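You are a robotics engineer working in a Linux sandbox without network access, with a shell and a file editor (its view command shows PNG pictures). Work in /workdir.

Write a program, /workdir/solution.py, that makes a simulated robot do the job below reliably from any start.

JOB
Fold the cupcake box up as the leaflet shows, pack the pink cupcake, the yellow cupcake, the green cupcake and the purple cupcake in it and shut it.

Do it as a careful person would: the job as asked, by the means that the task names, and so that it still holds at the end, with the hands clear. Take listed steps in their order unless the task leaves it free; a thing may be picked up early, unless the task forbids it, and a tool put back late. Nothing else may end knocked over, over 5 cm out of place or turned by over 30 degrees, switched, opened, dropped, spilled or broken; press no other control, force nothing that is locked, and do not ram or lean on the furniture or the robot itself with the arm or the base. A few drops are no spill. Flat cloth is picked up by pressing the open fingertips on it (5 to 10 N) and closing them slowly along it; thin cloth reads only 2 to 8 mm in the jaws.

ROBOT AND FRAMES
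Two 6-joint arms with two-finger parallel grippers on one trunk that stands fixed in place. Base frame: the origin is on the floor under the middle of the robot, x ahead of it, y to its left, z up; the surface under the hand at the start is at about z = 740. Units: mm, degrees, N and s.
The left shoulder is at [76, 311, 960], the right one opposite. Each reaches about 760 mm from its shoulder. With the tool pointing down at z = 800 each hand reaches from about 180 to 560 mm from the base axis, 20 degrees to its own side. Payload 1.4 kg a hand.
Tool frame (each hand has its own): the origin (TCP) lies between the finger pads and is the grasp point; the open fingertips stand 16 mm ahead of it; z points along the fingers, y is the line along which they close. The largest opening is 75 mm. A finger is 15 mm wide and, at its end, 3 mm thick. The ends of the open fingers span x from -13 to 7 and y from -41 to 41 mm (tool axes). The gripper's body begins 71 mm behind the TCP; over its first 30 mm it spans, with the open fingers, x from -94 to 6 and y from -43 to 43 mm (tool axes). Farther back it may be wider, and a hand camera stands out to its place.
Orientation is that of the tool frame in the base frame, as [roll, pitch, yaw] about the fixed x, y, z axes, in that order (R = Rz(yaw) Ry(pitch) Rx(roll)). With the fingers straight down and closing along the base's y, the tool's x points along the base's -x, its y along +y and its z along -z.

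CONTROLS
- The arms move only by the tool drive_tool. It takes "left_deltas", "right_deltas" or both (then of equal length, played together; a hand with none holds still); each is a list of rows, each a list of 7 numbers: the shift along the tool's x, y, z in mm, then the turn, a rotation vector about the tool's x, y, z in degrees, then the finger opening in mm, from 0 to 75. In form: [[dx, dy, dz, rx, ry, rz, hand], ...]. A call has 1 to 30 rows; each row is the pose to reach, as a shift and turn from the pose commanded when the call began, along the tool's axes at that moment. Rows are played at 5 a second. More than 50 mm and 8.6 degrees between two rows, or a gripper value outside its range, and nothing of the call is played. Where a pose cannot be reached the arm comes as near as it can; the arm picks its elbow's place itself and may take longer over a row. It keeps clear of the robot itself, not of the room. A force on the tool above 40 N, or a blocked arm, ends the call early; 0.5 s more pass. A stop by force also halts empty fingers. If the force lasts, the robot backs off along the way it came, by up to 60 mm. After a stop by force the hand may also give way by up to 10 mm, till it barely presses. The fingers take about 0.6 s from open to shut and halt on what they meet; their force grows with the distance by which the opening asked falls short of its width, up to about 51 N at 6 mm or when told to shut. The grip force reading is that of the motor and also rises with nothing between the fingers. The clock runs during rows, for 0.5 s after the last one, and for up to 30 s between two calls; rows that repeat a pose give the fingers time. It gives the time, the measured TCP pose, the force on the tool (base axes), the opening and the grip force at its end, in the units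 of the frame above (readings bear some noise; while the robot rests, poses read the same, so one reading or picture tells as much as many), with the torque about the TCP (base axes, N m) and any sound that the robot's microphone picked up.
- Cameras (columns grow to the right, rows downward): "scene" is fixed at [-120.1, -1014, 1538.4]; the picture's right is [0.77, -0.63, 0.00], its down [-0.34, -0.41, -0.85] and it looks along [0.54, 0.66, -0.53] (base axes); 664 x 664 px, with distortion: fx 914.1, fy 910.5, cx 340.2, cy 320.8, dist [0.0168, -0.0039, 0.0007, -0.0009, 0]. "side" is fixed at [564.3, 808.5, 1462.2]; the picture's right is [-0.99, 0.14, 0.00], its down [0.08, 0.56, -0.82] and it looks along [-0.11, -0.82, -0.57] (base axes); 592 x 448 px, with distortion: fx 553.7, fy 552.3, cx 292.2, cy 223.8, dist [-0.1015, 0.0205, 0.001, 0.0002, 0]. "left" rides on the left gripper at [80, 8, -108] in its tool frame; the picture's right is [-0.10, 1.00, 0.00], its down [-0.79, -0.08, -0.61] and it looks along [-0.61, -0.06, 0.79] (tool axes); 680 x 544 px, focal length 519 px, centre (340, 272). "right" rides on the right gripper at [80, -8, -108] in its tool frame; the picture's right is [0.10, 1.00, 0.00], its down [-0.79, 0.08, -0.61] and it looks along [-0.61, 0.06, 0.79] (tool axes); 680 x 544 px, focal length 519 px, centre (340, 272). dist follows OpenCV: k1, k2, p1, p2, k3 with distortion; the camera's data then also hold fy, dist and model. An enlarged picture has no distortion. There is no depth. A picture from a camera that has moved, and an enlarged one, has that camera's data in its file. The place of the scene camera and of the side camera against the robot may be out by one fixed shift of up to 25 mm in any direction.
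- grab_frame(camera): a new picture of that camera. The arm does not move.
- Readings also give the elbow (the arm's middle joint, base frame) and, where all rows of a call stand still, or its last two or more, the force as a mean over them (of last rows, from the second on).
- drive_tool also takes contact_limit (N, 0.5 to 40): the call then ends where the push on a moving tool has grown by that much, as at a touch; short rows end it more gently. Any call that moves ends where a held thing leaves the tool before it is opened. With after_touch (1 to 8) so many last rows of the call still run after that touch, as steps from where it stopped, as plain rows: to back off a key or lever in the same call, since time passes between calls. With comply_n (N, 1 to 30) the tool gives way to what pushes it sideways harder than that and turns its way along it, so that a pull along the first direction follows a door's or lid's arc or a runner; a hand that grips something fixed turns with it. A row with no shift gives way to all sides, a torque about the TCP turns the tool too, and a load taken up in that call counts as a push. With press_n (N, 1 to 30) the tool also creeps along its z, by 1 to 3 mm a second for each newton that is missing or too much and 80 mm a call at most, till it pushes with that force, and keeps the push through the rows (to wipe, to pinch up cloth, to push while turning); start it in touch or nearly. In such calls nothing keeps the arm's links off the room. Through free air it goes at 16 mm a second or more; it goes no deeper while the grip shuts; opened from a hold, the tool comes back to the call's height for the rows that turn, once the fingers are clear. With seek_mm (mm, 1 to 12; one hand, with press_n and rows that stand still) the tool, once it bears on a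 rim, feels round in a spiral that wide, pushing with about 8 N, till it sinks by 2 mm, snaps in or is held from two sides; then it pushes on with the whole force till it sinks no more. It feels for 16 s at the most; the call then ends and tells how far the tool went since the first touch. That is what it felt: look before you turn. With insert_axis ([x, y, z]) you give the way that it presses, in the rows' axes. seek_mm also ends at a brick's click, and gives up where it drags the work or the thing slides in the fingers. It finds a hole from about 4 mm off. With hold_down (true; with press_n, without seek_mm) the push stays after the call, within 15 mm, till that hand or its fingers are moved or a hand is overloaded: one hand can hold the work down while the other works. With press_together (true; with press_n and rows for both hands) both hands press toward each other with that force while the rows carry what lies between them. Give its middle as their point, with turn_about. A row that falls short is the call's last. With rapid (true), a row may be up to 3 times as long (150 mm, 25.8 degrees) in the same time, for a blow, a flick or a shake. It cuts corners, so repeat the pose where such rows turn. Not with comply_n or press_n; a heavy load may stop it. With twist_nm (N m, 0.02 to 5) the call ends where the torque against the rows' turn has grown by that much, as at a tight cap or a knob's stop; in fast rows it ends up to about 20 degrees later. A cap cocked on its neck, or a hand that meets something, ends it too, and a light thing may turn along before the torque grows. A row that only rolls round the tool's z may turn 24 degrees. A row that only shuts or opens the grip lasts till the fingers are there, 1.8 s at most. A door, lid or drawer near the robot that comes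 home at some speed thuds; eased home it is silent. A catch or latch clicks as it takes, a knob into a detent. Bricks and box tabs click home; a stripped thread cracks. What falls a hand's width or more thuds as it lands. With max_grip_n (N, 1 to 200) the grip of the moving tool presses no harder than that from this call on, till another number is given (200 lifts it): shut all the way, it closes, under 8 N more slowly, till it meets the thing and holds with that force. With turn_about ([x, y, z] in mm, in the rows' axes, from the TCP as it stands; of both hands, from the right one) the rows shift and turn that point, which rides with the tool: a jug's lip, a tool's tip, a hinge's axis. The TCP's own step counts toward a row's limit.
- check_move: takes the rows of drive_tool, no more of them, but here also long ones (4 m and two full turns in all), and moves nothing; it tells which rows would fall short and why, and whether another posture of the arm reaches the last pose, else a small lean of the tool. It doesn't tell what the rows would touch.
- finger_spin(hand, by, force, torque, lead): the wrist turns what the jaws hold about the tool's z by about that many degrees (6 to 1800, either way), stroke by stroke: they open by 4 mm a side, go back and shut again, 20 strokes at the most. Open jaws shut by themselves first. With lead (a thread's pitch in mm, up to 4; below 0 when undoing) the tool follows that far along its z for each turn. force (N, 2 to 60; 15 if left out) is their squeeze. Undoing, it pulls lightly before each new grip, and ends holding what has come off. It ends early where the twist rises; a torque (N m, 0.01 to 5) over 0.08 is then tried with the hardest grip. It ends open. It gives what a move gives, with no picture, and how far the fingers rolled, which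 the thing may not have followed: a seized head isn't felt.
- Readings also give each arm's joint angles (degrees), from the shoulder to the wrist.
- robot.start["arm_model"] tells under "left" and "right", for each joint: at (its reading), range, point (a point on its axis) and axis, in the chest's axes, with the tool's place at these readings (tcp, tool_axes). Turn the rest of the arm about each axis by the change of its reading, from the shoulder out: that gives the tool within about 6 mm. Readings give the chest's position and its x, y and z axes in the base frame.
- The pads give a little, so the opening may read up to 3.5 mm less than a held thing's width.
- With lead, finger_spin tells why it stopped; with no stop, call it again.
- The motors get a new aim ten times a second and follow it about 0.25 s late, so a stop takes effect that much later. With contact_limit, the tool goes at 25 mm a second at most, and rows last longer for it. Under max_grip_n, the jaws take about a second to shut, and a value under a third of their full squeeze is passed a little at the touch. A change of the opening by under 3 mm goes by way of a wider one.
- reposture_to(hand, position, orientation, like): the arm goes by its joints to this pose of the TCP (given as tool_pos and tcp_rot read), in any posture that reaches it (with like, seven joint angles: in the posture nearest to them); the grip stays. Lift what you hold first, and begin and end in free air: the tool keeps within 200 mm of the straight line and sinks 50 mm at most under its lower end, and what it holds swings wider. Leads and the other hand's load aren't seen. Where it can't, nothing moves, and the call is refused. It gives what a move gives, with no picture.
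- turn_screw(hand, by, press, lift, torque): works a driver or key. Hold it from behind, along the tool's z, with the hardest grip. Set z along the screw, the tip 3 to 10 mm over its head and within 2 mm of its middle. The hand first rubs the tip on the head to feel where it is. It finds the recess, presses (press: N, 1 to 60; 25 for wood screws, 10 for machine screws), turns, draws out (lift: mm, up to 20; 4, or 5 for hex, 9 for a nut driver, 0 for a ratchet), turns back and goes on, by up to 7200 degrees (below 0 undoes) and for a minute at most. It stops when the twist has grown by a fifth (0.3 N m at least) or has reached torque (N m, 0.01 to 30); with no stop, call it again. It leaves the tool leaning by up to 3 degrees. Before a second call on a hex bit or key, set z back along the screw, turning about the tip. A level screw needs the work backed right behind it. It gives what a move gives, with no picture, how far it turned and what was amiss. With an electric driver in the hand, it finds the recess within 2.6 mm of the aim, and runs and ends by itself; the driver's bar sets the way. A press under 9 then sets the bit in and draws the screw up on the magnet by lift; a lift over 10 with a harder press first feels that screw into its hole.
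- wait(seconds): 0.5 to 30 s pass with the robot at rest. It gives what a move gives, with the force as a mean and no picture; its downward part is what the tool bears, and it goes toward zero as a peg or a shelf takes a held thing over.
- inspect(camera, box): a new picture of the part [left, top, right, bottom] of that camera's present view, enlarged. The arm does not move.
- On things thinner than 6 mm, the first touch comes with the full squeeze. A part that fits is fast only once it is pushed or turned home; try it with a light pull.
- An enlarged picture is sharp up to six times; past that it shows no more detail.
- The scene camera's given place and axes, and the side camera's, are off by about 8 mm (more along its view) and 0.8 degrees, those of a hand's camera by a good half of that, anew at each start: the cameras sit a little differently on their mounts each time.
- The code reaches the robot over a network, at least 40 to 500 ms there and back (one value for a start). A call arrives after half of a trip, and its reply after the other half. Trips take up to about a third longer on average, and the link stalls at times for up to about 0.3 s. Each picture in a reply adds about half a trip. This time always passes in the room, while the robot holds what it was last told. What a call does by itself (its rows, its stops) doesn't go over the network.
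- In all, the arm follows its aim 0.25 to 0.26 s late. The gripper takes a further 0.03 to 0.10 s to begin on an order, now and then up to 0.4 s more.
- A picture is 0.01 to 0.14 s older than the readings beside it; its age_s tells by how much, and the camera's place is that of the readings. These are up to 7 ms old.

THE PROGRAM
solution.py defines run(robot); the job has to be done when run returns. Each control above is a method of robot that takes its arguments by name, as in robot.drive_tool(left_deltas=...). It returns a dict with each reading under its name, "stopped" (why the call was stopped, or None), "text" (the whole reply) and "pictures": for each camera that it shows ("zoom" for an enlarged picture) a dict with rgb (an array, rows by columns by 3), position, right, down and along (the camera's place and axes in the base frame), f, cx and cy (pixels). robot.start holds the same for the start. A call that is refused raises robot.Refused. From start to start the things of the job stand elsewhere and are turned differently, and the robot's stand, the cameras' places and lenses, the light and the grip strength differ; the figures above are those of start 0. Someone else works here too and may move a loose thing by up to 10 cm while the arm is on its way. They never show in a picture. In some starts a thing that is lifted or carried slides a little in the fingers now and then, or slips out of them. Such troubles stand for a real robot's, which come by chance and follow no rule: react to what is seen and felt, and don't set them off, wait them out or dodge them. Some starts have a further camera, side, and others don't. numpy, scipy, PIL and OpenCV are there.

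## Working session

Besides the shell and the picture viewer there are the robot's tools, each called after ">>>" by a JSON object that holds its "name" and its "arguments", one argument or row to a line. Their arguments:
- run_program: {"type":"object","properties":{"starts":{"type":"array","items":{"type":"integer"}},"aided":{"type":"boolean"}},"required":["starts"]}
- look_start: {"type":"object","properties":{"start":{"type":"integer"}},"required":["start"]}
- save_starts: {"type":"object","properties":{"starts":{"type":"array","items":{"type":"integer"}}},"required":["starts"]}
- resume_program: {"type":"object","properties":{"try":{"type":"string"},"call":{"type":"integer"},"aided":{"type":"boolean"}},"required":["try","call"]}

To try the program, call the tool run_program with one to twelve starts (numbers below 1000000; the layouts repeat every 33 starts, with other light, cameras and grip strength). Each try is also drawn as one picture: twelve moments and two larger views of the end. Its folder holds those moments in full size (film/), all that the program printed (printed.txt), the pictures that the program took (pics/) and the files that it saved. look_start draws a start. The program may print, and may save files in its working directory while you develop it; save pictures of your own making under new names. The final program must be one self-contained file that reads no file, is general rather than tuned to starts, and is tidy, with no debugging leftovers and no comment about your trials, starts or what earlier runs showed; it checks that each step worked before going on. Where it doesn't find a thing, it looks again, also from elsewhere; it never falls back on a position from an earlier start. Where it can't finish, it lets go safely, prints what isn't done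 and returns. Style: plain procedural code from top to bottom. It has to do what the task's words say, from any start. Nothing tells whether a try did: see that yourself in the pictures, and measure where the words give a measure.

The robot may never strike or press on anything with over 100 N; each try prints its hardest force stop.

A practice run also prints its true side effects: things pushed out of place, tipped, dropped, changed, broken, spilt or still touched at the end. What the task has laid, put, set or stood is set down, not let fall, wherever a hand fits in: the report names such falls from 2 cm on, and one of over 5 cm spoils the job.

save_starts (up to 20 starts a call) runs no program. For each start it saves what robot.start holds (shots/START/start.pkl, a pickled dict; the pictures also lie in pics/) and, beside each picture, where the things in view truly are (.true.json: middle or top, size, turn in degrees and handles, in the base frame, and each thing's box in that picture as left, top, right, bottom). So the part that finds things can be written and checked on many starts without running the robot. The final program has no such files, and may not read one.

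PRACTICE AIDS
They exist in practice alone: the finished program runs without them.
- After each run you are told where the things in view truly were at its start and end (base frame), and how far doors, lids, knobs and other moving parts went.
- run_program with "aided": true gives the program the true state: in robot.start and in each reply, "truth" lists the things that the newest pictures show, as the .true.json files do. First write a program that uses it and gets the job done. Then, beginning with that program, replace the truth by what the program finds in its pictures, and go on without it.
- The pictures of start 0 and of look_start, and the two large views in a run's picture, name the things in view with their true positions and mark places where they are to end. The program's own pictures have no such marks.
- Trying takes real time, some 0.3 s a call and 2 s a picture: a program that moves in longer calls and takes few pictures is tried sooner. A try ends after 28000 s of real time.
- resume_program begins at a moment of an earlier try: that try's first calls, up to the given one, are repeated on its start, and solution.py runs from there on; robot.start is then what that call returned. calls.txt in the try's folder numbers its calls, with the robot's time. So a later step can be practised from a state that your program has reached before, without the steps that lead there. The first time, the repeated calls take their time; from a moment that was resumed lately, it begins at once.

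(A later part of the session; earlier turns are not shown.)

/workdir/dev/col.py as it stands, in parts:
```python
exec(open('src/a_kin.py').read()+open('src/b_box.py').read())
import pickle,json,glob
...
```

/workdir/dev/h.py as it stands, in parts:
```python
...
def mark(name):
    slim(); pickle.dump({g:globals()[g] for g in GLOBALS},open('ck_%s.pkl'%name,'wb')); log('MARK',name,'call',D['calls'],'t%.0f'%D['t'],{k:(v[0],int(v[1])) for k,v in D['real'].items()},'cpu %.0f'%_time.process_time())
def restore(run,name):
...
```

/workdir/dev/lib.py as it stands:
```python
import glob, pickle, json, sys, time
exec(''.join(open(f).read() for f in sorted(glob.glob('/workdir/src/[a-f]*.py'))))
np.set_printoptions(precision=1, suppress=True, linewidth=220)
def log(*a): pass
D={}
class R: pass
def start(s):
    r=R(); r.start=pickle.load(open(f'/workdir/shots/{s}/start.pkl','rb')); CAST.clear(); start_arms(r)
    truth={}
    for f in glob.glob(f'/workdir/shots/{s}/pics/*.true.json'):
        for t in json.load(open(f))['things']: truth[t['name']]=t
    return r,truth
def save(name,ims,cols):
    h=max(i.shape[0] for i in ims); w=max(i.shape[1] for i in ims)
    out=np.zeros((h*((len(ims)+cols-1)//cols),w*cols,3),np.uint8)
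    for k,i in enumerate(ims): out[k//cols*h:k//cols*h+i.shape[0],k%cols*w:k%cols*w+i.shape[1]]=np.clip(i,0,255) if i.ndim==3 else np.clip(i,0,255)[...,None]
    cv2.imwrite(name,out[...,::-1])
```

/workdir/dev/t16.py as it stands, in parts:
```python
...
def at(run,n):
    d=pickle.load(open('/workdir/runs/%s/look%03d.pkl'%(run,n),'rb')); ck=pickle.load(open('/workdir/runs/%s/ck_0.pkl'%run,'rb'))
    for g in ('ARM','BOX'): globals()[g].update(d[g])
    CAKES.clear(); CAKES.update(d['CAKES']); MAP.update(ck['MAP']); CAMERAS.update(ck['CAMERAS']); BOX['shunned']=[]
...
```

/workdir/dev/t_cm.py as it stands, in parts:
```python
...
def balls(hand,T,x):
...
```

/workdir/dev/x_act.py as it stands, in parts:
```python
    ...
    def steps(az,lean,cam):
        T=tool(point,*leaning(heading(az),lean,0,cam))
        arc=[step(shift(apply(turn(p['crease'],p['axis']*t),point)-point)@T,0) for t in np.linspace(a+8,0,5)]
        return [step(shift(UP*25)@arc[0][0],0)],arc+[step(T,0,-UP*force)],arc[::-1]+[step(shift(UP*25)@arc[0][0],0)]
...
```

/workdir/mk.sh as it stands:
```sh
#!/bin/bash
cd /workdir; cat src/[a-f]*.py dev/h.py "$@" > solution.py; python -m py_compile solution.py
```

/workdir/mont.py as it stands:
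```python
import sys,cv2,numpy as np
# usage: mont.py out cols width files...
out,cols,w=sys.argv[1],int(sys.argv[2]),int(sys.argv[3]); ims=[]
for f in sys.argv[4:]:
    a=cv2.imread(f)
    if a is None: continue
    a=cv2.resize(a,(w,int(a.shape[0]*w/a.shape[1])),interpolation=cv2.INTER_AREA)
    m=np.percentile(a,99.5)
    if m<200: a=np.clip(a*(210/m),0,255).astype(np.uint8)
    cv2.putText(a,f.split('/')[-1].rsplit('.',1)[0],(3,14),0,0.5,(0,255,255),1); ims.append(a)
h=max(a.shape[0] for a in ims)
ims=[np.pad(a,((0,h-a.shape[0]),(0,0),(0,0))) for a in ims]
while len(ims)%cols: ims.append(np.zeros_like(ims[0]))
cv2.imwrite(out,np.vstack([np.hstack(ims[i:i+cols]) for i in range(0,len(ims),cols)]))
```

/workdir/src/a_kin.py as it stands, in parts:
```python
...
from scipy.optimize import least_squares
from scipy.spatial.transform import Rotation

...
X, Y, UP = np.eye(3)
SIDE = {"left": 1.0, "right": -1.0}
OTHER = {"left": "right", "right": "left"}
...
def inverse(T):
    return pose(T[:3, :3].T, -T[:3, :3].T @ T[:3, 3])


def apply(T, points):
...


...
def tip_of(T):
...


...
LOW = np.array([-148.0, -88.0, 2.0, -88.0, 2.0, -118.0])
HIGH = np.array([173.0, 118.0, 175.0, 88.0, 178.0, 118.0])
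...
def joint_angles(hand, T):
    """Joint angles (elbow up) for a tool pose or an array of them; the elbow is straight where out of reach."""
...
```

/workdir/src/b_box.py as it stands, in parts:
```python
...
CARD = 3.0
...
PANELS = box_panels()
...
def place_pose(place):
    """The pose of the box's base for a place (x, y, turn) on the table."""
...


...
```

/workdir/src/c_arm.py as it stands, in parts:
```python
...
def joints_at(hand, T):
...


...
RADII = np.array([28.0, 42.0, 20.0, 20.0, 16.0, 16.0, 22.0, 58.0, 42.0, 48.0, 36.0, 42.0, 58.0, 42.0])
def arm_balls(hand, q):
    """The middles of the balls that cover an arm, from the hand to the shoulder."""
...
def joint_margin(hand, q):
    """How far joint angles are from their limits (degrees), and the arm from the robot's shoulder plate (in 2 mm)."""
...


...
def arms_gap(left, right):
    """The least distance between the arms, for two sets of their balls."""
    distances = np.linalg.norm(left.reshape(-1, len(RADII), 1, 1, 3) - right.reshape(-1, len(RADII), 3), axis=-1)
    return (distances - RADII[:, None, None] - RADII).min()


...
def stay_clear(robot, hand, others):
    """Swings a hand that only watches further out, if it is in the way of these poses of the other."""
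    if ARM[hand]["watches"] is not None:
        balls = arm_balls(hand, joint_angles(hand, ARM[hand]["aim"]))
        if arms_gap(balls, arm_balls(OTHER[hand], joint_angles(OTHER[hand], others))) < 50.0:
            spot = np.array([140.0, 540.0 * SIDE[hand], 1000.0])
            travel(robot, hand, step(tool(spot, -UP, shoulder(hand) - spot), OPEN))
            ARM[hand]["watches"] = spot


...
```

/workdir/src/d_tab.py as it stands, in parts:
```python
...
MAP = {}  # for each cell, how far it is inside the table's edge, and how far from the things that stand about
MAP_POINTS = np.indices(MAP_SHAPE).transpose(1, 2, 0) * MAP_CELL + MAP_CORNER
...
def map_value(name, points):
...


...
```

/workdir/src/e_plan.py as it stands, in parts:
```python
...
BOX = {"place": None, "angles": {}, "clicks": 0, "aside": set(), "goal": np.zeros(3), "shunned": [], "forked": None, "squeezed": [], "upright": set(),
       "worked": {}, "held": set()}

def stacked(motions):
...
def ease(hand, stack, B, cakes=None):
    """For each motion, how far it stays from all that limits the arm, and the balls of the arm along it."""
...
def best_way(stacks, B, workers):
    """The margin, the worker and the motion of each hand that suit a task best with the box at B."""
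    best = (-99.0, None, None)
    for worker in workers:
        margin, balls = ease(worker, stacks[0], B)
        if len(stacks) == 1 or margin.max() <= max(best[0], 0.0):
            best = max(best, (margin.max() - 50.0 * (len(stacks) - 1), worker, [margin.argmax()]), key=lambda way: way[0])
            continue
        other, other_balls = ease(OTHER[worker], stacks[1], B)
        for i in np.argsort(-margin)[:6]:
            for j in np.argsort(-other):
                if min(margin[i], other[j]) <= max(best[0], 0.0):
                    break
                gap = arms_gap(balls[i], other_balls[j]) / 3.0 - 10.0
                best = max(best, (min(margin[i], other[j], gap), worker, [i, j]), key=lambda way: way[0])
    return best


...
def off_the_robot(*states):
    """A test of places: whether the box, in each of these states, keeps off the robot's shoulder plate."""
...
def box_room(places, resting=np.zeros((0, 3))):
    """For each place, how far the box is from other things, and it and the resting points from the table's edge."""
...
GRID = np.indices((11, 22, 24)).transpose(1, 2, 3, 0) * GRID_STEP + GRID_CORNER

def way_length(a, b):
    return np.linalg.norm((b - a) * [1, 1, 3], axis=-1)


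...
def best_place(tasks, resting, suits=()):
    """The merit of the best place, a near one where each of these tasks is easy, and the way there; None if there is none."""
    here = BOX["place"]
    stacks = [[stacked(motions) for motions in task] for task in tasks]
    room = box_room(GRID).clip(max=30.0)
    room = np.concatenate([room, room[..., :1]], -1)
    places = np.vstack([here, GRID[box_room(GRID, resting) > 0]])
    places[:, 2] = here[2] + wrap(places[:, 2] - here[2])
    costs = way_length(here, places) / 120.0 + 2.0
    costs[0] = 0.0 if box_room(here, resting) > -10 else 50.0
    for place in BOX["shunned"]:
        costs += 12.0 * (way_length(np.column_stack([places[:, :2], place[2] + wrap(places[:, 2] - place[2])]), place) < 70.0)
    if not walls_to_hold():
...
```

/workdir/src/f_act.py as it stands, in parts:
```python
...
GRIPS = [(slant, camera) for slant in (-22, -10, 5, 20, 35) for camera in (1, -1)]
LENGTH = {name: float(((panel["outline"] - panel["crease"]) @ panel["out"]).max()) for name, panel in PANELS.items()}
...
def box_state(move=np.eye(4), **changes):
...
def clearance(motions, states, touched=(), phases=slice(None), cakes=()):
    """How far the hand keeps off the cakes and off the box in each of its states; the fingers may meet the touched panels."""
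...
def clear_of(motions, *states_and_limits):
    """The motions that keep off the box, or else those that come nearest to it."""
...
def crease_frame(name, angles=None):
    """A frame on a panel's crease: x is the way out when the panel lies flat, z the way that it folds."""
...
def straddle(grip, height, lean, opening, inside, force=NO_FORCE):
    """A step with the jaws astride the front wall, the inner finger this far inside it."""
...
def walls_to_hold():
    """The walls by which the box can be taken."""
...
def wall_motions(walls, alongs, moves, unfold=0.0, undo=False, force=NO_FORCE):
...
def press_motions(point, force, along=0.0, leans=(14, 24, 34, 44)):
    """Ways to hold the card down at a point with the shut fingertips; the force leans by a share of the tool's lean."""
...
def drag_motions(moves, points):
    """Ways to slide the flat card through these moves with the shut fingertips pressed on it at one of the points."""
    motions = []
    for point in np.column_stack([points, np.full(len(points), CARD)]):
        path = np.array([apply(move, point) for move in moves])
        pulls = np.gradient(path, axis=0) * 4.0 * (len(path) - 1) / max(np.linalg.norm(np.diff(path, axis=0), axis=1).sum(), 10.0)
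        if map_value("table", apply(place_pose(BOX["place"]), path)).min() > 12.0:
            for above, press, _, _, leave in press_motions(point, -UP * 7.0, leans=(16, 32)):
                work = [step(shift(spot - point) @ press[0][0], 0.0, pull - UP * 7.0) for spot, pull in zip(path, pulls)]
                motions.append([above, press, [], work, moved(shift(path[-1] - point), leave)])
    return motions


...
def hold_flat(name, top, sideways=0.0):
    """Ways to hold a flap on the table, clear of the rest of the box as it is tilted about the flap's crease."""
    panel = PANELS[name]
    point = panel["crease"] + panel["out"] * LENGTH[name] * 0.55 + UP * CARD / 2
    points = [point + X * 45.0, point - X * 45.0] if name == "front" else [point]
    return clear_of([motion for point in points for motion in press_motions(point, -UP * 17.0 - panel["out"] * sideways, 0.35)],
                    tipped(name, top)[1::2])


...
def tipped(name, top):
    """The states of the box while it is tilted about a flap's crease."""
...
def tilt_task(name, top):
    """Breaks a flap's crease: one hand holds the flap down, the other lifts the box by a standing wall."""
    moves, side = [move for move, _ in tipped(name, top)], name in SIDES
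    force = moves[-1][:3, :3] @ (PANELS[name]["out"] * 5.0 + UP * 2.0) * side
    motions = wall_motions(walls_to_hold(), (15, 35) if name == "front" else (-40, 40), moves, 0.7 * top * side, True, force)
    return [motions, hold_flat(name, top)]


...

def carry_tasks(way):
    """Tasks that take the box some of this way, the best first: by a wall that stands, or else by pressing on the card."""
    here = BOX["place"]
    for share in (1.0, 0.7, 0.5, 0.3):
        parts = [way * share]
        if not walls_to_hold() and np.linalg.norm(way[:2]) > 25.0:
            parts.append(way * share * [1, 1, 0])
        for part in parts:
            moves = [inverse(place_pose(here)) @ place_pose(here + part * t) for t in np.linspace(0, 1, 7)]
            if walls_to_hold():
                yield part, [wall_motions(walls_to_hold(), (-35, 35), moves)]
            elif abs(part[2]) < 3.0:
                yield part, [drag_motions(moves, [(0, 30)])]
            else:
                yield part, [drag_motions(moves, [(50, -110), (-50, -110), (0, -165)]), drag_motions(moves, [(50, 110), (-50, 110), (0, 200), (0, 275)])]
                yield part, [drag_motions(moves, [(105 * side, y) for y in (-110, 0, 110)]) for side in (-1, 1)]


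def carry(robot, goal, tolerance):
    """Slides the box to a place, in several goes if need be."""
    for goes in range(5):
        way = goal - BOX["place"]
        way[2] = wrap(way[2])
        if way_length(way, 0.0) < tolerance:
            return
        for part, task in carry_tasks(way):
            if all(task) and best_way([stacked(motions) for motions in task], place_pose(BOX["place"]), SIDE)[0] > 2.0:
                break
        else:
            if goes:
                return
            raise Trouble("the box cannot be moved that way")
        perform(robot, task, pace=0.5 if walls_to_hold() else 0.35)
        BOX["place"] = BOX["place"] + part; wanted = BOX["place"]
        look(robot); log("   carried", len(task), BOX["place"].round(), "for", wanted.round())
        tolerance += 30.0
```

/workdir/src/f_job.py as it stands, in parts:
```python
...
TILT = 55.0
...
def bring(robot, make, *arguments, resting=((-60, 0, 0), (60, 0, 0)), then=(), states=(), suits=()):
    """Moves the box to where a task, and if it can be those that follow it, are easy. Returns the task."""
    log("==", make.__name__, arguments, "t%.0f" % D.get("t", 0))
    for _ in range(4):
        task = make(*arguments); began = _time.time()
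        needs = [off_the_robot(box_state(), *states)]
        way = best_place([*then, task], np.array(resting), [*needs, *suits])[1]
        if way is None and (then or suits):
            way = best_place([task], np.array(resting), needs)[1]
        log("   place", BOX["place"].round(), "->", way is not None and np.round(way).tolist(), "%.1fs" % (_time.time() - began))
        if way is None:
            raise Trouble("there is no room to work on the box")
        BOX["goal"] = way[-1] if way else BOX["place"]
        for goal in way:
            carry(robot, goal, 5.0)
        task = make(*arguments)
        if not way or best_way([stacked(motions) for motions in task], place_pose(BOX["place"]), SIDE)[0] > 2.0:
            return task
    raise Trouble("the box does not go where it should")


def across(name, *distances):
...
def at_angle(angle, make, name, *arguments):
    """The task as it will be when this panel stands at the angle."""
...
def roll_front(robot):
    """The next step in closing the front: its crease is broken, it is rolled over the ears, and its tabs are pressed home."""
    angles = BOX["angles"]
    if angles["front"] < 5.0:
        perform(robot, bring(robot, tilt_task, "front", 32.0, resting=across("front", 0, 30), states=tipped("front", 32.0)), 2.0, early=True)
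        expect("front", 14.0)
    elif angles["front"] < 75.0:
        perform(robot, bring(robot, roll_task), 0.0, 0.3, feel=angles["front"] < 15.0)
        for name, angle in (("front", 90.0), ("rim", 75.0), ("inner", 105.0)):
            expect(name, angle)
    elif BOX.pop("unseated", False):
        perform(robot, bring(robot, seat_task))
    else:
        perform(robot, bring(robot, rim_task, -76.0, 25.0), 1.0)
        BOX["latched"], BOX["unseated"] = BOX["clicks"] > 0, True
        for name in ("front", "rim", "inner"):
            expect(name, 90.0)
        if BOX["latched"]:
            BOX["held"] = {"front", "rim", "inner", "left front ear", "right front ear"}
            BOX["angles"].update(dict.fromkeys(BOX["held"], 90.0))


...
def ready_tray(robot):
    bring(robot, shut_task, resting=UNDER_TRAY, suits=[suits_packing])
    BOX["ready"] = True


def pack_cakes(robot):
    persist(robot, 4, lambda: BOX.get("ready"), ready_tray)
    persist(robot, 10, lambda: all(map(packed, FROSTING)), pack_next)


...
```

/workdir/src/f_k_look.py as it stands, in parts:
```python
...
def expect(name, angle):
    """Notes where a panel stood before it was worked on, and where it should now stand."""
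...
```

```bash
cd /workdir; grep -h -A1 "^== tilt_task ('front'" runs/089*/log.txt runs/094*/log.txt | grep place | cut -c1-120; grep -n "^look" runs/094_start34/log.txt | awk -F'look ' '{print $2}' | cut -c1-14 | sed -n '22,28p' | tr '\n' ' '; grep -B3 "^MARK 3" runs/094_start34/log.txt | cut -c1-100; grep "^place" runs/094_start49/log.txt runs/089_start16/log.txt| cut -c1-250; for s in 6 8 10 12 13 15 17 19 34 49 35 38; do awk -v s=$s '/^==/{t=$0} /^   place/{v=$NF; sub("s","",v); if (v+0>15) print s, t, $NF}' runs/094_start$s/log.txt; done
```

```text
   place [ 411. -187. -130.] -> [[480.0, -160.0, -165.0]] 20.3s
   place [ 317. -112.  345.] -> [[360.0, -120.0, 330.0]] 19.5s
   place [ 405.  -73. -113.] -> [[400.0, -160.0, -60.0], [400.0, -120.0, -45.0]] 20.9s
   place [ 323.   -3. -173.] -> [[520.0, -160.0, -270.0], [360.0, 0.0, -360.0]] 14.2s
   place [ 484. -156.  507.] -> [[440.0, -200.0, 540.0]] 7.9s
   place [ 367.  -87. -374.] -> [[360.0, -80.0, -375.0]] 16.3s
   place [361. -81. 348.] -> [] 20.2s
   place [402. -45. 361.] -> [[440.0, 0.0, 360.0]] 68.0s
   place [ 358.  -41. -194.] -> [[360.0, -120.0, -165.0]] 59.4s
   place [399. -36. 181.] -> [] 23.9s
   place [ 407.  -49. -357.] -> [[360.0, -80.0, -375.0]] 82.6s
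   place [ 369.   30. -197.] -> [[400.0, 0.0, -180.0]] 15.2s
   place [452.  -6. 296.] -> False 50.8s
   place [452.  -7. 296.] -> False 102.0s
   place [452.  -7. 296.] -> False 87.5s
   place [452.  -7. 296.] -> [[440.0, -160.0, 180.0]] 133.3s
   place [ 519. -116.  285.] -> [[480.0, -80.0, 255.0], [440.0, -160.0, 180.0]] 39.8s
   place [519. -49. 284.] -> [[480.0, -80.0, 255.0], [440.0, -160.0, 180.0]] 38.7s
   place [ 410. -184.  504.] -> [[440.0, -160.0, 540.0]] 50.7s
   place [ 317. -121.  346.] -> [[520.0, -200.0, 435.0], [360.0, -40.0, 540.0]] 19.4s
   place [ 313. -118.  -14.] -> [[320.0, -40.0, 0.0]] 20.8s
   place [319. -53.  -3.] -> [[520.0, -160.0, 90.0], [320.0, -40.0, 180.0]] 30.2s
   place [ 486. -238.  -14.] -> [[400.0, -80.0, -15.0], [400.0, -40.0, -15.0]] 45.9s
   place [ 370. -158. -163.] -> [] 40.8s
n27 c355  t846 n28 c376  t915 n29 c389  t946 n30 c410  t101 n31 c422  t104 n32 c443  t111 n33 c447 T~6(1 work t1084 l [-58.  37.  45.] e [15. 11. 11.] F [-1. -4. -3.] w2 r [  50. -127.    2.] e [ 3. -4. -3
left t1100 l [-64.  68.  76.] e [ 0.  0. -2.] F [-0. -1.  0.] w30 box(446,-15,742,-65 t0) B=-0 F=-0 
look n32 c443  t1115 box(446,-14,742,-65 t0) 
MARK 3 call 443 t1115 {'drive_tool': (290, 679), 'grab_frame': (85, 75), 'inspect': (56, 50), 'wait'
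runs/094_start49/log.txt:place [ 323.3 -205.   -57.2] true [ 340. -202.  -57.] {'pi': [-1.0, -3.0], 'ye': [-1.0, -1.0], 'gr': [2.0, -0.0], 'pu': [-2.0, -4.0]}
runs/089_start16/log.txt:place [ 322.8 -205.7  -57.4] true [ 340. -202.  -57.] {'pi': [1.0, -1.0], 'ye': [1.0, 1.0], 'gr': [4.0, 1.0], 'pu': [0.0, -2.0]}
6 == tilt_task ('right side', 55.0) t364 17.1s
6 == tilt_task ('front', 32.0) t1122 45.9s
6 == bend_task () t1937 29.5s
8 == tilt_task ('right side', 55.0) t375 27.3s
8 == tilt_task ('front', 32.0) t1147 40.8s
10 == tilt_task ('front', 32.0) t1147 68.0s
10 == bend_task () t1899 27.0s
12 == tilt_task ('front', 32.0) t1134 59.4s
13 == tilt_task ('left side', 55.0) t407 16.1s
13 == tilt_task ('front', 32.0) t1258 23.9s
15 == tilt_task ('left side', 55.0) t898 21.4s
15 == tilt_task ('left side', 55.0) t942 17.8s
15 == tilt_task ('left side', 55.0) t978 46.1s
15 == tilt_task ('left side', 55.0) t1002 44.3s
15 == tilt_task ('left side', 55.0) t1002 33.3s
15 == tilt_task ('left side', 55.0) t1002 40.6s
15 == tilt_task ('left side', 55.0) t1076 28.4s
17 == tilt_task ('front', 32.0) t1254 82.6s
17 == bend_task () t2054 41.5s
19 == tilt_task ('front', 32.0) t1264 15.2s
19 == ear_task ('right back ear', 155.0) t2017 53.0s
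19 == bend_task () t2212 21.8s
34 == tilt_task ('front', 32.0) t1115 50.8s
34 == tilt_task ('front', 32.0) t1115 102.0s
34 == tilt_task ('front', 32.0) t1115 87.5s
34 == tilt_task ('front', 32.0) t1115 133.3s
34 == tilt_task ('front', 32.0) t1115 66.0s
34 == tilt_task ('front', 32.0) t1115 86.7s
34 == tilt_task ('front', 32.0) t1115 71.2s
34 == tilt_task ('front', 32.0) t1494 39.8s
34 == tilt_task ('front', 32.0) t1494 59.1s
34 == tilt_task ('front', 32.0) t1494 59.9s
34 == tilt_task ('front', 32.0) t1494 43.4s
34 == tilt_task ('front', 32.0) t1803 38.7s
34 == tilt_task ('front', 32.0) t1803 29.1s
49 == tilt_task ('front', 32.0) t1156 20.8s
49 == tilt_task ('front', 32.0) t1233 30.2s
49 == bend_task () t1953 23.8s
35 == tilt_task ('front', 32.0) t1158 50.7s
38 == tilt_task ('front', 32.0) t1116 19.4s
38 == tilt_task ('left wing', 55.0) t1416 63.3s
38 == bend_task () t1908 17.9s
```

```bash
cd /workdir; cat > dev/t18.py <<'E'
exec(open('/workdir/dev/t16.py').read().split("if __name__")[0])
at('094_start34',32); BOX['angles']['front']=0.
print(BOX['place'],{k:round(v) for k,v in BOX['angles'].items()})
name='front'; top=32.
moves=[m for m,_ in tipped(name,top)]
def table(tag,task):
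    st=[stacked(x) for x in task]; t=time.time()
    print(tag,[len(x) for x in task])
    for p in ([400,-100],[440,-140],[360,-60]):
        print('   ',p,' '.join('%3d'%max(-9,best_way(st,place_pose([*p,a]),SIDE)[0]) for a in range(0,360,15)))
    print('    %.0fs'%(time.time()-t))
task=tilt_task(name,top); table('now',task)
table('worker only',task[:1]); table('helper only',task[1:])
w=wall_motions(walls_to_hold(),(15,35,55),moves,0.,True); table('along 55',[w,task[1]])
panel=PANELS[name]; point=panel["crease"]+panel["out"]*LENGTH[name]*0.7+UP*CARD/2
h=clear_of([m for x in (-60,0,60) for m in press_motions(point+X*x,-UP*17.,0.35)],tipped(name,top)[1::2]); table('hold 60',[task[0],h]); table('both',[w,h])
E
python3 dev/t18.py; python3 mont.py /tmp/m.png 2 700 runs/094_start34/film/$(ls runs/094_start34/film | sed -n 7p) runs/094_start15/film/$(ls runs/094_start15/film | sed -n 9p); ls runs/094_start34/film
```

```text
[452.4  -6.5 295.8] {'front': 0, 'rim': 3, 'inner': 2, 'back': 1, 'lid': -1, 'flap': 0, 'right side': 90, 'right front ear': 91, 'right back ear': 90, 'right wing': 0, 'left side': 92, 'left front ear': 89, 'left back ear': 88, 'left wing': 0}
now [28, 12]
    [400, -100]  -9  -9  -9  -9  -9  -9  -9  -9  -9  -9  -4  -2  -1  -1  -4  -9  -9  -9  -9  -9  -9   1   0  -9
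    [440, -140]  -9  -9  -9  -9  -9  -9  -9  -9  -9  -9  -9  -8  -2  -2  -8  -7  -4  -9  -9  -9  -9  -9  -9  -9
    [360, -60]  -1  -9  -9  -9  -9  -9  -9  -9  -9  -6  -4  -2   0   0  -9  -9  -9  -9  -9  -9  -9  -9   1   1
    3s
worker only [28]
    [400, -100]  16  16  16  16  13  13  12   9   7  16  16  16  16  16  16  16  16  16  16  16  16  16  16  16
    [440, -140]  16  16  16  16  16  12   7   1   1   6  14  16  16  16  16  16  16  16  16  16  16  16  16  16
    [360, -60]  16  16  16  16  15   8   2  11  10  16  15  16  16  16  16  16  16  16  12  16  16  16  16  16
    1s
helper only [12]
    [400, -100]  15  15  12  -5  -9  -9  -9  -9  -9  -6  14  15  15  15  15  14  11  -3  -5  -1  -1  10  15  15
    [440, -140]  15  15  -1  -6  -9  -9  -9  -9  -9  -6  10  15  15  15  15  15  15  15   4   1  15  15  15  15
    [360, -60]  15  15  15   5  -4  -9  -9  -9  -9  14  15  15  15  15   4   0  -3  -5  -9  -3   0  -8   7  15
    0s
along 55 [38, 12]
    [400, -100]  -9  -9  -9  -9  -9  -9  -9  -9  -9  -9  -3   2   2   2  -4  -9  -9  -9  -9  -9  -9   4   6  -9
    [440, -140]  -9  -9  -9  -9  -9  -9  -9  -9  -9  -9  -9  -6   1   1  -8  -7  -4  -9  -9  -9  -9  -9  -9  -9
    [360, -60]   3  -9  -9  -9  -9  -9  -9  -9  -9  -6  -4   2   3   3   0  -9  -9  -9  -9  -9  -9  -9   3   7
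    3s
hold 60 [28, 111]
    [400, -100]  -9  -9  -9  -9  -9  -9   7   9   5   3   2   4   4   3  -2  -4  -8  -9  -9  -9  -1   2   3  -9
    [440, -140]  -9  -9  -9  -9  -9  -9  -9   1  -9  -9  -9  -8   5   3  -7  -4   2  -9  -9  -9  -9  -9  -9  -9
    [360, -60]   0  -9  -9  -9  -9  -9   1   9  10   7   6   4   4   4  -7  -9  -9  -9  -9  -9  -9  -8   2   3
    18s
both [38, 111]
    [400, -100]  -9  -9  -9  -9  -9  -9   7   9   8   6   5   7   7   8  -2  -4  -8  -9  -9  -9  -1   8   6  -9
    [440, -140]  -9  -9  -9  -9  -9  -9  -9   3   1  -4  -4  -2   6   7  -7  -4   2  -9  -9  -9  -9  -9  -9  -9
    [360, -60]   4  -9  -9  -9  -9  -9   1   9  10   9   8   4   8   9   5  -9  -9  -9  -9  -9  -9  -3   7   9
    15s
00_0s.png
01_46s.png
02_95s.png
03_166s.png
04_286s.png
05_465s.png
06_738s.png
07_914s.png
08_1141s.png
09_1453s.png
10_1799s.png
11_2200s.png
```

```bash
cd /workdir; cp -r src src_094; python3 - <<'E'
import re
def sub(p,a,b,n=1):
    s=open(p).read(); assert s.count(a)>=1,(p,a); open(p,'w').write(s.replace(a,b) if n==0 else s.replace(a,b,n))
sub('src/a_kin.py','from scipy.spatial.transform','from scipy.spatial.distance import cdist\nfrom scipy.spatial.transform')
sub('src/c_arm.py','''    """The least distance between the arms, for two sets of their balls."""
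    distances = np.linalg.norm(left.reshape(-1, len(RADII), 1, 1, 3) - right.reshape(-1, len(RADII), 3), axis=-1)
    return (distances - RADII[:, None, None] - RADII).min()
''','''    """The least distance between the arms for each pair of motions, given by the balls at each of their steps."""
    distances = cdist(left.reshape(-1, 3), right.reshape(-1, 3)).reshape(left.shape[:-1] + right.shape[:-1])
    return (distances.min(1).min(3) - RADII[:, None, None] - RADII).min((1, 3))
''')
sub('src/c_arm.py','if arms_gap(balls, arm_balls(OTHER[hand], joint_angles(OTHER[hand], others))) < 50.0:','if arms_gap(balls[None, None], arm_balls(OTHER[hand], joint_angles(OTHER[hand], others))[None]).min() < 50.0:')
sub('src/e_plan.py','''        for i in np.argsort(-margin)[:6]:
            for j in np.argsort(-other):
                if min(margin[i], other[j]) <= max(best[0], 0.0):
                    break
                gap = arms_gap(balls[i], other_balls[j]) / 3.0 - 10.0
                best = max(best, (min(margin[i], other[j], gap), worker, [i, j]), key=lambda way: way[0])
''','''        rows, columns = (np.flatnonzero(margins > max(best[0], 0.0)) for margins in (margin, other))
        if len(columns):
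            hopes = np.minimum.outer(margin[rows], other[columns])
            hopes = np.minimum(hopes, arms_gap(balls[rows, ::7], other_balls[columns, 4:5]) / 3.0 - 10.0)
            for k in np.argsort(-hopes, axis=None)[:40]:
                i, j = rows[k // len(columns)], columns[k % len(columns)]
                if hopes.flat[k] > max(best[0], 0.0):
                    gap = arms_gap(balls[i:i + 1], other_balls[j:j + 1]).min() / 3.0 - 10.0
                    best = max(best, (min(hopes.flat[k], gap), worker, [i, j]), key=lambda way: way[0])
''')
E
cat > dev/t18.py <<'E'
exec(open('/workdir/dev/t16.py').read().split("if __name__")[0])
at('094_start34',32); BOX['angles']['front']=0.
name='front'; top=32.
def table(tag,task,ps=([400,-100],[440,-140],[360,-60])):
    st=[stacked(x) for x in task]; t=time.time()
    print(tag,[len(x) for x in task])
    for p in ps:
        print('   ',p,' '.join('%3d'%max(-9,best_way(st,place_pose([*p,a]),SIDE)[0]) for a in range(0,360,15)))
    print('    %.1fs'%(time.time()-t))
if __name__=='__main__':
  task=tilt_task(name,top); table('now',task)
  panel=PANELS[name]
  for top,share,xs in ((32.,.55,(-60,0,60)),(32.,.65,(-58,0,58)),(28.,.62,(-58,0,58)),(28.,.62,(-58,58))):
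    moves=[m for m,_ in tipped(name,top)]
    w=wall_motions(walls_to_hold(),(30,55),moves,0.,True)
    point=panel["crease"]+panel["out"]*LENGTH[name]*share+UP*CARD/2
    h=clear_of([m for x in xs for m in press_motions(point+X*x,-UP*17.,0.35)],tipped(name,top)[1::2]); table((top,share,xs),[w,h])
E
python3 dev/t18.py
```

```text
now [28, 12]
    [400, -100]  -9  -9  -9  -9  -9  -9  -9  -9  -9  -9  -9  -2  -1  -1  -1  -9  -9  -9  -9  -9  -9   1   0  -9
    [440, -140]  -9  -9  -9  -9  -9  -9  -9  -9  -9  -9  -9  -8  -2   0  -1  -7  -4  -9  -9  -9  -9  -9  -9  -9
    [360, -60]  -1  -9  -9  -9  -9  -9  -9  -9  -9  -9  -9  -2   0   0   0  -9  -9  -9  -9  -9  -9  -9   1   1
    0.8s
(32.0, 0.55, (-60, 0, 60)) [24, 25]
    [400, -100]  -9  -9  -9  -9  -9  -9  -9  -9  -9  -4  -3  -1   1   3  -6  -9  -9  -9  -9  -9  -9  -9  -2  -9
    [440, -140]  -9  -9  -9  -9  -9  -9  -9  -9  -9  -9  -9  -1   1  -1   0  -3  -9  -9  -9  -9  -9  -9  -9  -9
    [360, -60]   1  -9  -9  -9  -9  -9  -9  -9  -4  -4  -2   0   1  -1  -9  -9  -9  -9  -9  -9  -9  -9  -9   0
    0.7s
(32.0, 0.65, (-58, 0, 58)) [24, 49]
    [400, -100]  -9  -9  -9  -9  -9  -9  -9  -9  -9  -3   0   2   6   6   7   0  -9  -9  -9  -9   0   8   6  -9
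    [440, -140]  -9  -9  -9  -9  -9  -9  -9  -9  -9  -9  -9   1   5   5   3  -1  -3  -9  -9  -9  -9  -9  -9  -9
    [360, -60]   4  -9  -9  -9  -9  -9  -9  -9  -3  -1   0   2   7   7   5  -9  -9  -9  -9  -9  -9  -9   7   9
    0.9s
(28.0, 0.62, (-58, 0, 58)) [24, 82]
    [400, -100]  -9  -9  -9  -9  -9  -9  -9  -9   9  10  11  12   9   9   9   1  -8  -9  -9  -9   0   8  11   5
    [440, -140]  -9  -9  -9  -9  -9  -9  -9  -9  -4   9  10  10   8   8   5   0   1  -6  -9  -9  -9  -9  -9  -9
    [360, -60]  10   3  -9   2   9   1  -9  -7  10  11  11   7  10  10   6  -1  -9  -9  -9  -9  -9   0   8  11
    1.2s
(28.0, 0.62, (-58, 58)) [24, 46]
    [400, -100]  -9  -9  -9  -9  -9  -9  -9  -9   9  10  11  12   9   9   9   1  -8  -9  -9  -9   0   8  11   5
    [440, -140]  -9  -9  -9  -9  -9  -9  -9  -9  -4   9  10  10   8   8   5   0   1  -6  -9  -9  -9  -9  -9  -9
    [360, -60]  10   3  -9   2   9   1  -9  -7  10  11  11   7  10  10   6  -1  -9  -9  -9  -9  -9   0   8  11
    1.0s
```

```bash
cd /workdir; python3 - <<'E'
def sub(p,a,b,n=1):
    s=open(p).read(); assert s.count(a)>=1,(p,a); open(p,'w').write(s.replace(a,b) if n==0 else s.replace(a,b,n))
sub('src/f_act.py','''    point = panel["crease"] + panel["out"] * LENGTH[name] * 0.55 + UP * CARD / 2
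    points = [point + X * 45.0, point - X * 45.0] if name == "front" else [point]
''','''    point = panel["crease"] + panel["out"] * LENGTH[name] * 0.55 + UP * CARD / 2
    points = [point + [x, -4.0, 0.0] for x in (-58.0, 58.0)] if name == "front" else [point]
''')
sub('src/f_act.py','(15, 35) if name == "front"','(30, 55) if name == "front"')
sub('src/f_job.py','bring(robot, tilt_task, "front", 32.0, resting=across("front", 0, 30), states=tipped("front", 32.0))','bring(robot, tilt_task, "front", 28.5, resting=across("front", 0, 30), states=tipped("front", 28.5))')
sub('src/f_job.py','expect("front", 14.0)','expect("front", 13.0)')
E
cat > dev/t19.py <<'E'
exec(open('/workdir/dev/t16.py').read().split("if __name__")[0])
at('094_start12',38); BOX['angles'].update(front=90.,rim=70.,inner=110.)
fr=crease_frame('front')
opts=[];mot=[]
for x in (-62,-45,45,62):
    ms=press_motions(np.array([x,-77.,58.]),-UP*22.,leans=(24,34,44,54))
    mot+=ms
mot=[m for m in mot if abs(m[1][0][0][1,0])>0.6]
print(len(mot)); g=clearance(mot,[box_state()],['front','rim','inner','left front ear','right front ear']); mot=[m for m,a in zip(mot,g) if a>2]; print(len(mot))
st=stacked(mot)
for p in ([400,-80,180],[360,-120,180],[440,-40,180],[400,-80,0],[440,-30,0],[360,-20,0],[400,-80,195],[400,-80,165]):
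    B=place_pose(p); worker='left' if p[2]>90 else 'right'
    m,balls=ease(OTHER[worker],st,B); out=[]
    for grip in GRIPS[2:8]:
        T=B@fr@straddle(grip,12.,0.,0.,3.3)[0]; q=joints_at(worker,T)
        if joint_margin(worker,q)<3: out.append('   --   '); continue
        gap=arms_gap(arm_balls(worker,q)[None,None],balls)[0]; k=np.where(m>4,gap,-99).argmax(); P=mot[k][1][0][0]
        out.append('%s gap%3d m%2d x%3d z%s'%(grip,gap[k],m[k],tip_of(P)[0],P[:3,2].round(1)))
    print(p); print('\n'.join('      '+o for o in out if '--  ' not in o))
E
python3 dev/t19.py
```

```text
280
270
[400, -80, 180]
      (-10, 1) gap-36 m 4 x 62 z[-0.  -0.6 -0.8]
      (5, 1) gap-21 m 4 x 62 z[-0.  -0.6 -0.8]
      (20, 1) gap-20 m 8 x 45 z[-0.4  0.4 -0.8]
[360, -120, 180]
      (-10, 1) gap-35 m 9 x 45 z[-0.  -0.6 -0.8]
      (5, 1) gap-19 m 9 x 62 z[-0.  -0.6 -0.8]
      (20, 1) gap-29 m 5 x-61 z[ 0.3 -0.3 -0.9]
[440, -40, 180]
      (5, 1) gap-35 m 6 x 45 z[-0.4  0.  -0.9]
      (20, 1) gap-37 m 8 x 62 z[-0.4  0.  -0.9]
[400, -80, 0]
      (-10, -1) gap839 m-6 x-62 z[ 0.  0. -1.]
      (5, -1) gap836 m-6 x-62 z[ 0.  0. -1.]
      (20, -1) gap819 m-6 x-62 z[ 0.  0. -1.]
[440, -30, 0]
      (-10, -1) gap851 m-6 x-62 z[ 0.  0. -1.]
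      (5, -1) gap847 m-6 x-62 z[ 0.  0. -1.]
      (20, -1) gap824 m-6 x-62 z[ 0.  0. -1.]
[360, -20, 0]
      (-10, -1) gap-43 m 4 x-45 z[-0.  -0.4 -0.9]
      (5, -1) gap-42 m 8 x-45 z[ 0.4 -0.  -0.9]
      (20, -1) gap-59 m 8 x-45 z[ 0.4 -0.  -0.9]
[400, -80, 195]
      (-10, 1) gap-26 m 9 x 45 z[-0.  -0.7 -0.7]
      (-10, -1) gap-23 m12 x-45 z[-0.3  0.3 -0.9]
      (5, 1) gap-16 m10 x 62 z[-0.  -0.7 -0.7]
      (20, 1) gap-44 m10 x-45 z[-0.3  0.3 -0.9]
[400, -80, 165]
      (5, 1) gap-50 m 4 x 45 z[-0.6  0.  -0.8]
      (20, 1) gap-24 m 5 x 61 z[-0.6  0.  -0.8]
```

```bash
cd /workdir; python3 - <<'E'
def sub(p,a,b,n=1):
    s=open(p).read(); assert s.count(a)>=1,(p,a); open(p,'w').write(s.replace(a,b) if n==0 else s.replace(a,b,n))
sub('src/e_plan.py','''def way_length(a, b):''','''def hold_room(places):
    """For each place, how well a hand reaches a wall to carry the box by; with two walls or none, one way is always there."""
    if len(walls_to_hold()) != 1:
        return 30.0
    grips = np.array([motion[2][0][0] for motion in wall_motions(walls_to_hold(), (-35, 35), [np.eye(4)] * 2)])
    frames = np.array([place_pose(place) for place in places.reshape(-1, 3)]).reshape(places.shape[:-1] + (4, 4))
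    angles = (joints_at(hand, frames @ grip) for hand in SIDE for grip in grips)
    return np.max([np.minimum(q - LOW - [0, 0, 40, 0, 0, 0], HIGH - q).min(-1) for q in angles], axis=0) - 8.0


def way_length(a, b):''')
sub('src/e_plan.py','room = box_room(GRID).clip(max=30.0)','room = np.minimum(box_room(GRID), hold_room(GRID)).clip(max=30.0)')
sub('src/f_job.py','''place_pose(BOX["place"]), SIDE)[0] > 2.0:
            return task''','''place_pose(BOX["place"]), SIDE)[0] > 0.0:
            return task''')
s=open('src/f_act.py').read()
a=s.index('def carry_tasks'); b=s.index('def carry(')
s=s[:a]+'''def carry_tasks(way):
    """Tasks that take the box some of this way, the best first: by a wall that stands, or else by pressing on the card."""
    def slides(part):
        return [inverse(place_pose(here)) @ place_pose(here + part * t) for t in np.linspace(0, 1, 7)]

    here, walls, shares = BOX["place"], walls_to_hold(), (1.0, 0.7, 0.5, 0.3)
    for share in shares if walls else ():
        yield way * share, [wall_motions(walls, (-35, 35), slides(way * share))]
    for share in () if BOX["loading"] else shares:
        moves, straight = slides(way * share), way * share * [1, 1, 0]
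        if not walls and abs(way[2] * share) >= 3.0:
            yield way * share, [drag_motions(moves, [(50, -110), (-50, -110), (0, -165)]), drag_motions(moves, [(50, 110), (-50, 110), (0, 200), (0, 275)])]
            yield way * share, [drag_motions(moves, [(105 * side, y) for y in (-110, 0, 110)]) for side in (-1, 1)]
        if np.linalg.norm(way[:2]) > 25.0 or abs(way[2] * share) < 3.0:
            yield straight, [drag_motions(slides(straight), [(0, 30)])]


'''+s[b:]
open('src/f_act.py','w').write(s)
sub('src/f_act.py','''        if map_value("table", apply(place_pose(BOX["place"]), path)).min() > 12.0:
            for above, press, _, _, leave in press_motions(point, -UP * 7.0, leans=(16, 32)):''','''        if map_value("table", apply(place_pose(BOX["place"]), path)).min() > 12.0:
            for above, press, _, _, leave in clear_of(press_motions(point, -UP * 7.0, leans=(16, 32)), [box_state()]):''')
sub('src/e_plan.py','"worked": {}, "held": set()}','"worked": {}, "held": set(), "loading": False}')
sub('src/f_job.py','BOX["ready"] = True','BOX["loading"] = True')
sub('src/f_job.py','lambda: BOX.get("ready")','lambda: BOX["loading"]')
sub('dev/h.py',"'cpu %.0f'%_time.process_time())","'cpu %.0f'%_time.process_time(),'rss %d'%(__import__('resource').getrusage(0).ru_maxrss//1000))")
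E
cat > dev/t20.py <<'E'
exec(open('/workdir/dev/t16.py').read().split("if __name__")[0])
import resource
for n in (12,13,14,16):
    at('094_start15',n); print(n,BOX['place'].round(),{k:round(v) for k,v in BOX['angles'].items() if 'side' in k})
    t=time.time(); h=hold_room(GRID); print('  hold',(h>0).mean(),hold_room(BOX['place'][None]),'%.1fs'%(time.time()-t))
    name='left side'; task=tilt_task(name,TILT); then=[at_angle(18.0,fold_task,name,104.)]
    t=time.time(); m,w=best_place([*then,task],np.array(across(name,0,30)),[off_the_robot(box_state(),*tipped(name,TILT))]); print('  ',m,w is not None and np.round(w).tolist(),'%.0fs'%(time.time()-t))
    if w:
        way=w[0]-BOX['place']
        for part,task in carry_tasks(way):
            mm=best_way([stacked(x) for x in task],place_pose(BOX['place']),SIDE)[0] if all(task) else None
            print('     ',part.round(),[len(x) for x in task],mm)
            if mm and mm>2: break
print(resource.getrusage(0).ru_maxrss//1000)
E
python3 dev/t20.py
```

```text
12 [ 482. -133. -219.] {'right side': 57, 'left side': 2}
  hold 0.8379820936639119 [51.8] 0.3s
   -30.0 False 2s
13 [ 483. -480. -241.] {'right side': 57, 'left side': 1}
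  hold 0.8379820936639119 [55.3] 0.3s
   1.2477743920553772 [[480.0, -400.0, -300.0], [440.0, 0.0, -315.0]] 2s
      [ -3.  80. -59.] [18] 16.0
14 [ 488. -292. -315.] {'right side': 57, 'left side': 1}
  hold 0.8379820936639119 [13.1] 0.3s
   4.606284821581061 [[440.0, -160.0, -315.0], [480.0, -80.0, -315.0]] 2s
      [-48. 132.   0.] [18] 2.564005935625616
16 [ 489. -201. -315.] {'right side': 53, 'left side': 1}
  hold 0.8379820936639119 [3.7] 0.3s
   5.365837883934114 [[440.0, -120.0, -315.0], [480.0, -80.0, -315.0]] 2s
      [-49.  81.   0.] [18] -6.125
      [-34.  57.   0.] [18] -6.125
      [-24.  41.   0.] [18] -0.18047306418553966
      [-15.  24.   0.] [18] 3.176221114892627
153
```

```bash
cd /workdir; cat > dev/t21.py <<'E'
exec(open('/workdir/dev/t16.py').read().split("if __name__")[0])
at('094_start15',12); name='left side'
task=tilt_task(name,TILT); fold=at_angle(18.0,fold_task,name,104.); st=[stacked(x) for x in task]; sf=[stacked(x) for x in fold]
rest=np.array(across(name,0,30)); test=off_the_robot(box_state(),*tipped(name,TILT))
print([len(x) for x in task]); print(' '*14,' '.join('%3d'%a for a in range(0,360,15)))
for p in ([400,-100],[440,-100],[480,-100],[400,-20],[360,-100]):
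    P=np.array([[*p,a] for a in range(0,360,15)],float)
    for tag,v in (('tilt',[best_way(st,place_pose(q),SIDE)[0] for q in P]),('fold',[best_way(sf,place_pose(q),SIDE)[0] for q in P]),('room',box_room(P,rest)),('free',box_room(P)),('robot',test(P)*9),('hold',hold_room(P))):
        print('%-8s %-5s'%('%d,%d'%tuple(p),tag),' '.join('%3d'%np.clip(x,-9,99) for x in v))
im=np.dstack([np.clip(MAP['table']*2+128,0,255),np.clip(MAP['tall']*2,0,255),MAP['table']*0]).astype(np.uint8)
cv2.imwrite('/tmp/map.png',cv2.resize(im,None,fx=2,fy=2)); print(im.shape,MAP_POINTS[0,0],MAP_POINTS[-1,-1])
E
python3 dev/t21.py; python3 mont.py /tmp/m.png 2 600 runs/094_start15/film/$(ls runs/094_start15/film | sed -n 7p) /tmp/map.png
```

```text
[18, 54]
                 0  15  30  45  60  75  90 105 120 135 150 165 180 195 210 225 240 255 270 285 300 315 330 345
400,-100 tilt   -9  -9  -9   7   9   9   4  -1  -9  -9   4  -9   1   2   5  10  12  12  11   9   7   8  -9  -9
400,-100 fold   -6  -5   0  -5  -1  12  15  15  15  -9  -9  -9  -9  -9  -6  -6  15  15  14   8   0   0  -1  -6
400,-100 room   -9  -9  -6  -5  -9  -9  -9  -9  -9  -5  31  57  56  51  47   5  -9  -9  -9  -9  -9  10  -6  -9
400,-100 free   56  57  31  -5  -9  -9  -9  -9  -9  -5  31  57  56  51  47   5  -9  -9  -9  -9  -9  10  38  28
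400,-100 robot   9   9   9   0   0   0   0   0   0   0   0   9   9   9   9   9   9   9   9   9   9   9   9   9
400,-100 hold   14   7  15  32  44  52  56  53  49  57  49  56  54  49  45  47  45  54  50  58  48  54  43  29
440,-100 tilt   -7  -9   6   9   8   5  -9  -9  -9  -9  -9   1  -9  -9  -9   6   6   8   8   7   8   7   7   0
440,-100 fold   -2   0   0   0  13  15  15  15   3  -9  -9  -9  -9  -9  -6  -6  10   8   4  -1  10   0  -3  -1
440,-100 room   19  23  33  34  -6  -9  -9  -9  -6  34  65  82  96  61   7  -9  -9  -9  -9  -9  -9  -9  11  15
440,-100 free   51  76  71  34  -6  -9  -9  -9  -6  34  65  82  96  61   7  -9  -9  -9  -9  -9  -9  -9  11  15
440,-100 robot   9   9   9   9   0   0   0   0   0   0   9   9   9   9   9   9   9   9   9   9   9   9   9   9
440,-100 hold    6  -9  -5  18  32  42  47  47  57  49  57  52  54  49  47  48  56  51  56  49  56  44  29  11
480,-100 tilt   -9  -9  -9   6   0  -9  -9  -9  -9  -9  -9  -9  -9  -9  -9   0   6   5   8   7   7   7   7   1
480,-100 fold   -2  -2   4  13  15  15  15  15  -6  -9  -9  -9  -9  -9  -6  -6  -6  -6  -6  -6   7  15  11   0
480,-100 room   14  55  42  13  -2  -8   0  -7  -6   9  25  42  67  23  -9  -9  -9  -9  -9  -9  -9  -9   5  29
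480,-100 free   14  55  42  13  -2  -8   0  -7  -6   9  25  42  67  23  -9  -9  -9  -9  -9  -9  -9  -9   5  29
480,-100 robot   9   9   9   9   0   0   0   0   0   9   9   9   9   9   9   9   9   9   9   9   9   9   9   9
480,-100 hold   -9  -9  -9  -1  18  30  37  38  51  55  52  58  53  46  41  51  56  54  51  56  44  29  10  -1
400,-20  tilt   -9  -9  -9   7   7  10   8   7   2  -9   3   2  -3   3   3   2   6   7   8   7   7   7  -9  -9
400,-20  fold   -5  -1   0   0   0  12  15  15  15  -6  -9  -9  -9  -9  -9  -6  15  15  15  12  -1  -9  -9  -8
400,-20  room   -9  -9  -6  -5  -9  -9  -9  -9  -9  -5  31  57  56  51  47   5  -9  -9  -9  -9   1  -9  -6  -9
400,-20  free   -9  -9  31  -5  -9  -9  -9  -9  -9  -5  31  57  56  51  47   5  -9  -9  -9  -9   1  -9   3   0
400,-20  robot   9   9   9   0   0   0   0   0   0   0   0   9   9   9   9   9   9   9   9   9   9   9   9   9
400,-20  hold    1  14  32  46  58  50  55  55  47  57  49  57  56  55  57  49  53  53  56  51  54  50  37  20
360,-100 tilt   -9  -9  -9  -9  -9   5  -9   0  -9  -9   6  -9  -9   3   6   9  13  12   7   6  -9  -9  -9  -9
360,-100 fold   -9  -8   0  -4   0   2  14  15  15   0  -9  -9  -9  -9  -6   7  15  15  12   0  -3  -8  -3  -9
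360,-100 room   -9  -9  -9  -9  -9  -9  -9  -9  -9  -9  -9  17  16  11  10  10   4  -9  -9  -9  -7  -9  -9  -9
360,-100 free   16  17  -9  -9  -9  -9  -9  -9  -9  -9  -9  17  16  11  10  10   4  -9  -9  -9  13  10  10  11
360,-100 robot   9   9   0   0   0   0   0   0   0   0   0   9   9   9   9   0   0   0   0   0   0   9   9   9
360,-100 hold   27  18  30  44  54  55  53  54  55  52  52  53  56  53  42  44  48  43  53  49  56  50  49  38
(325, 425, 3) [-100. -900.] [1196.  796.]
```

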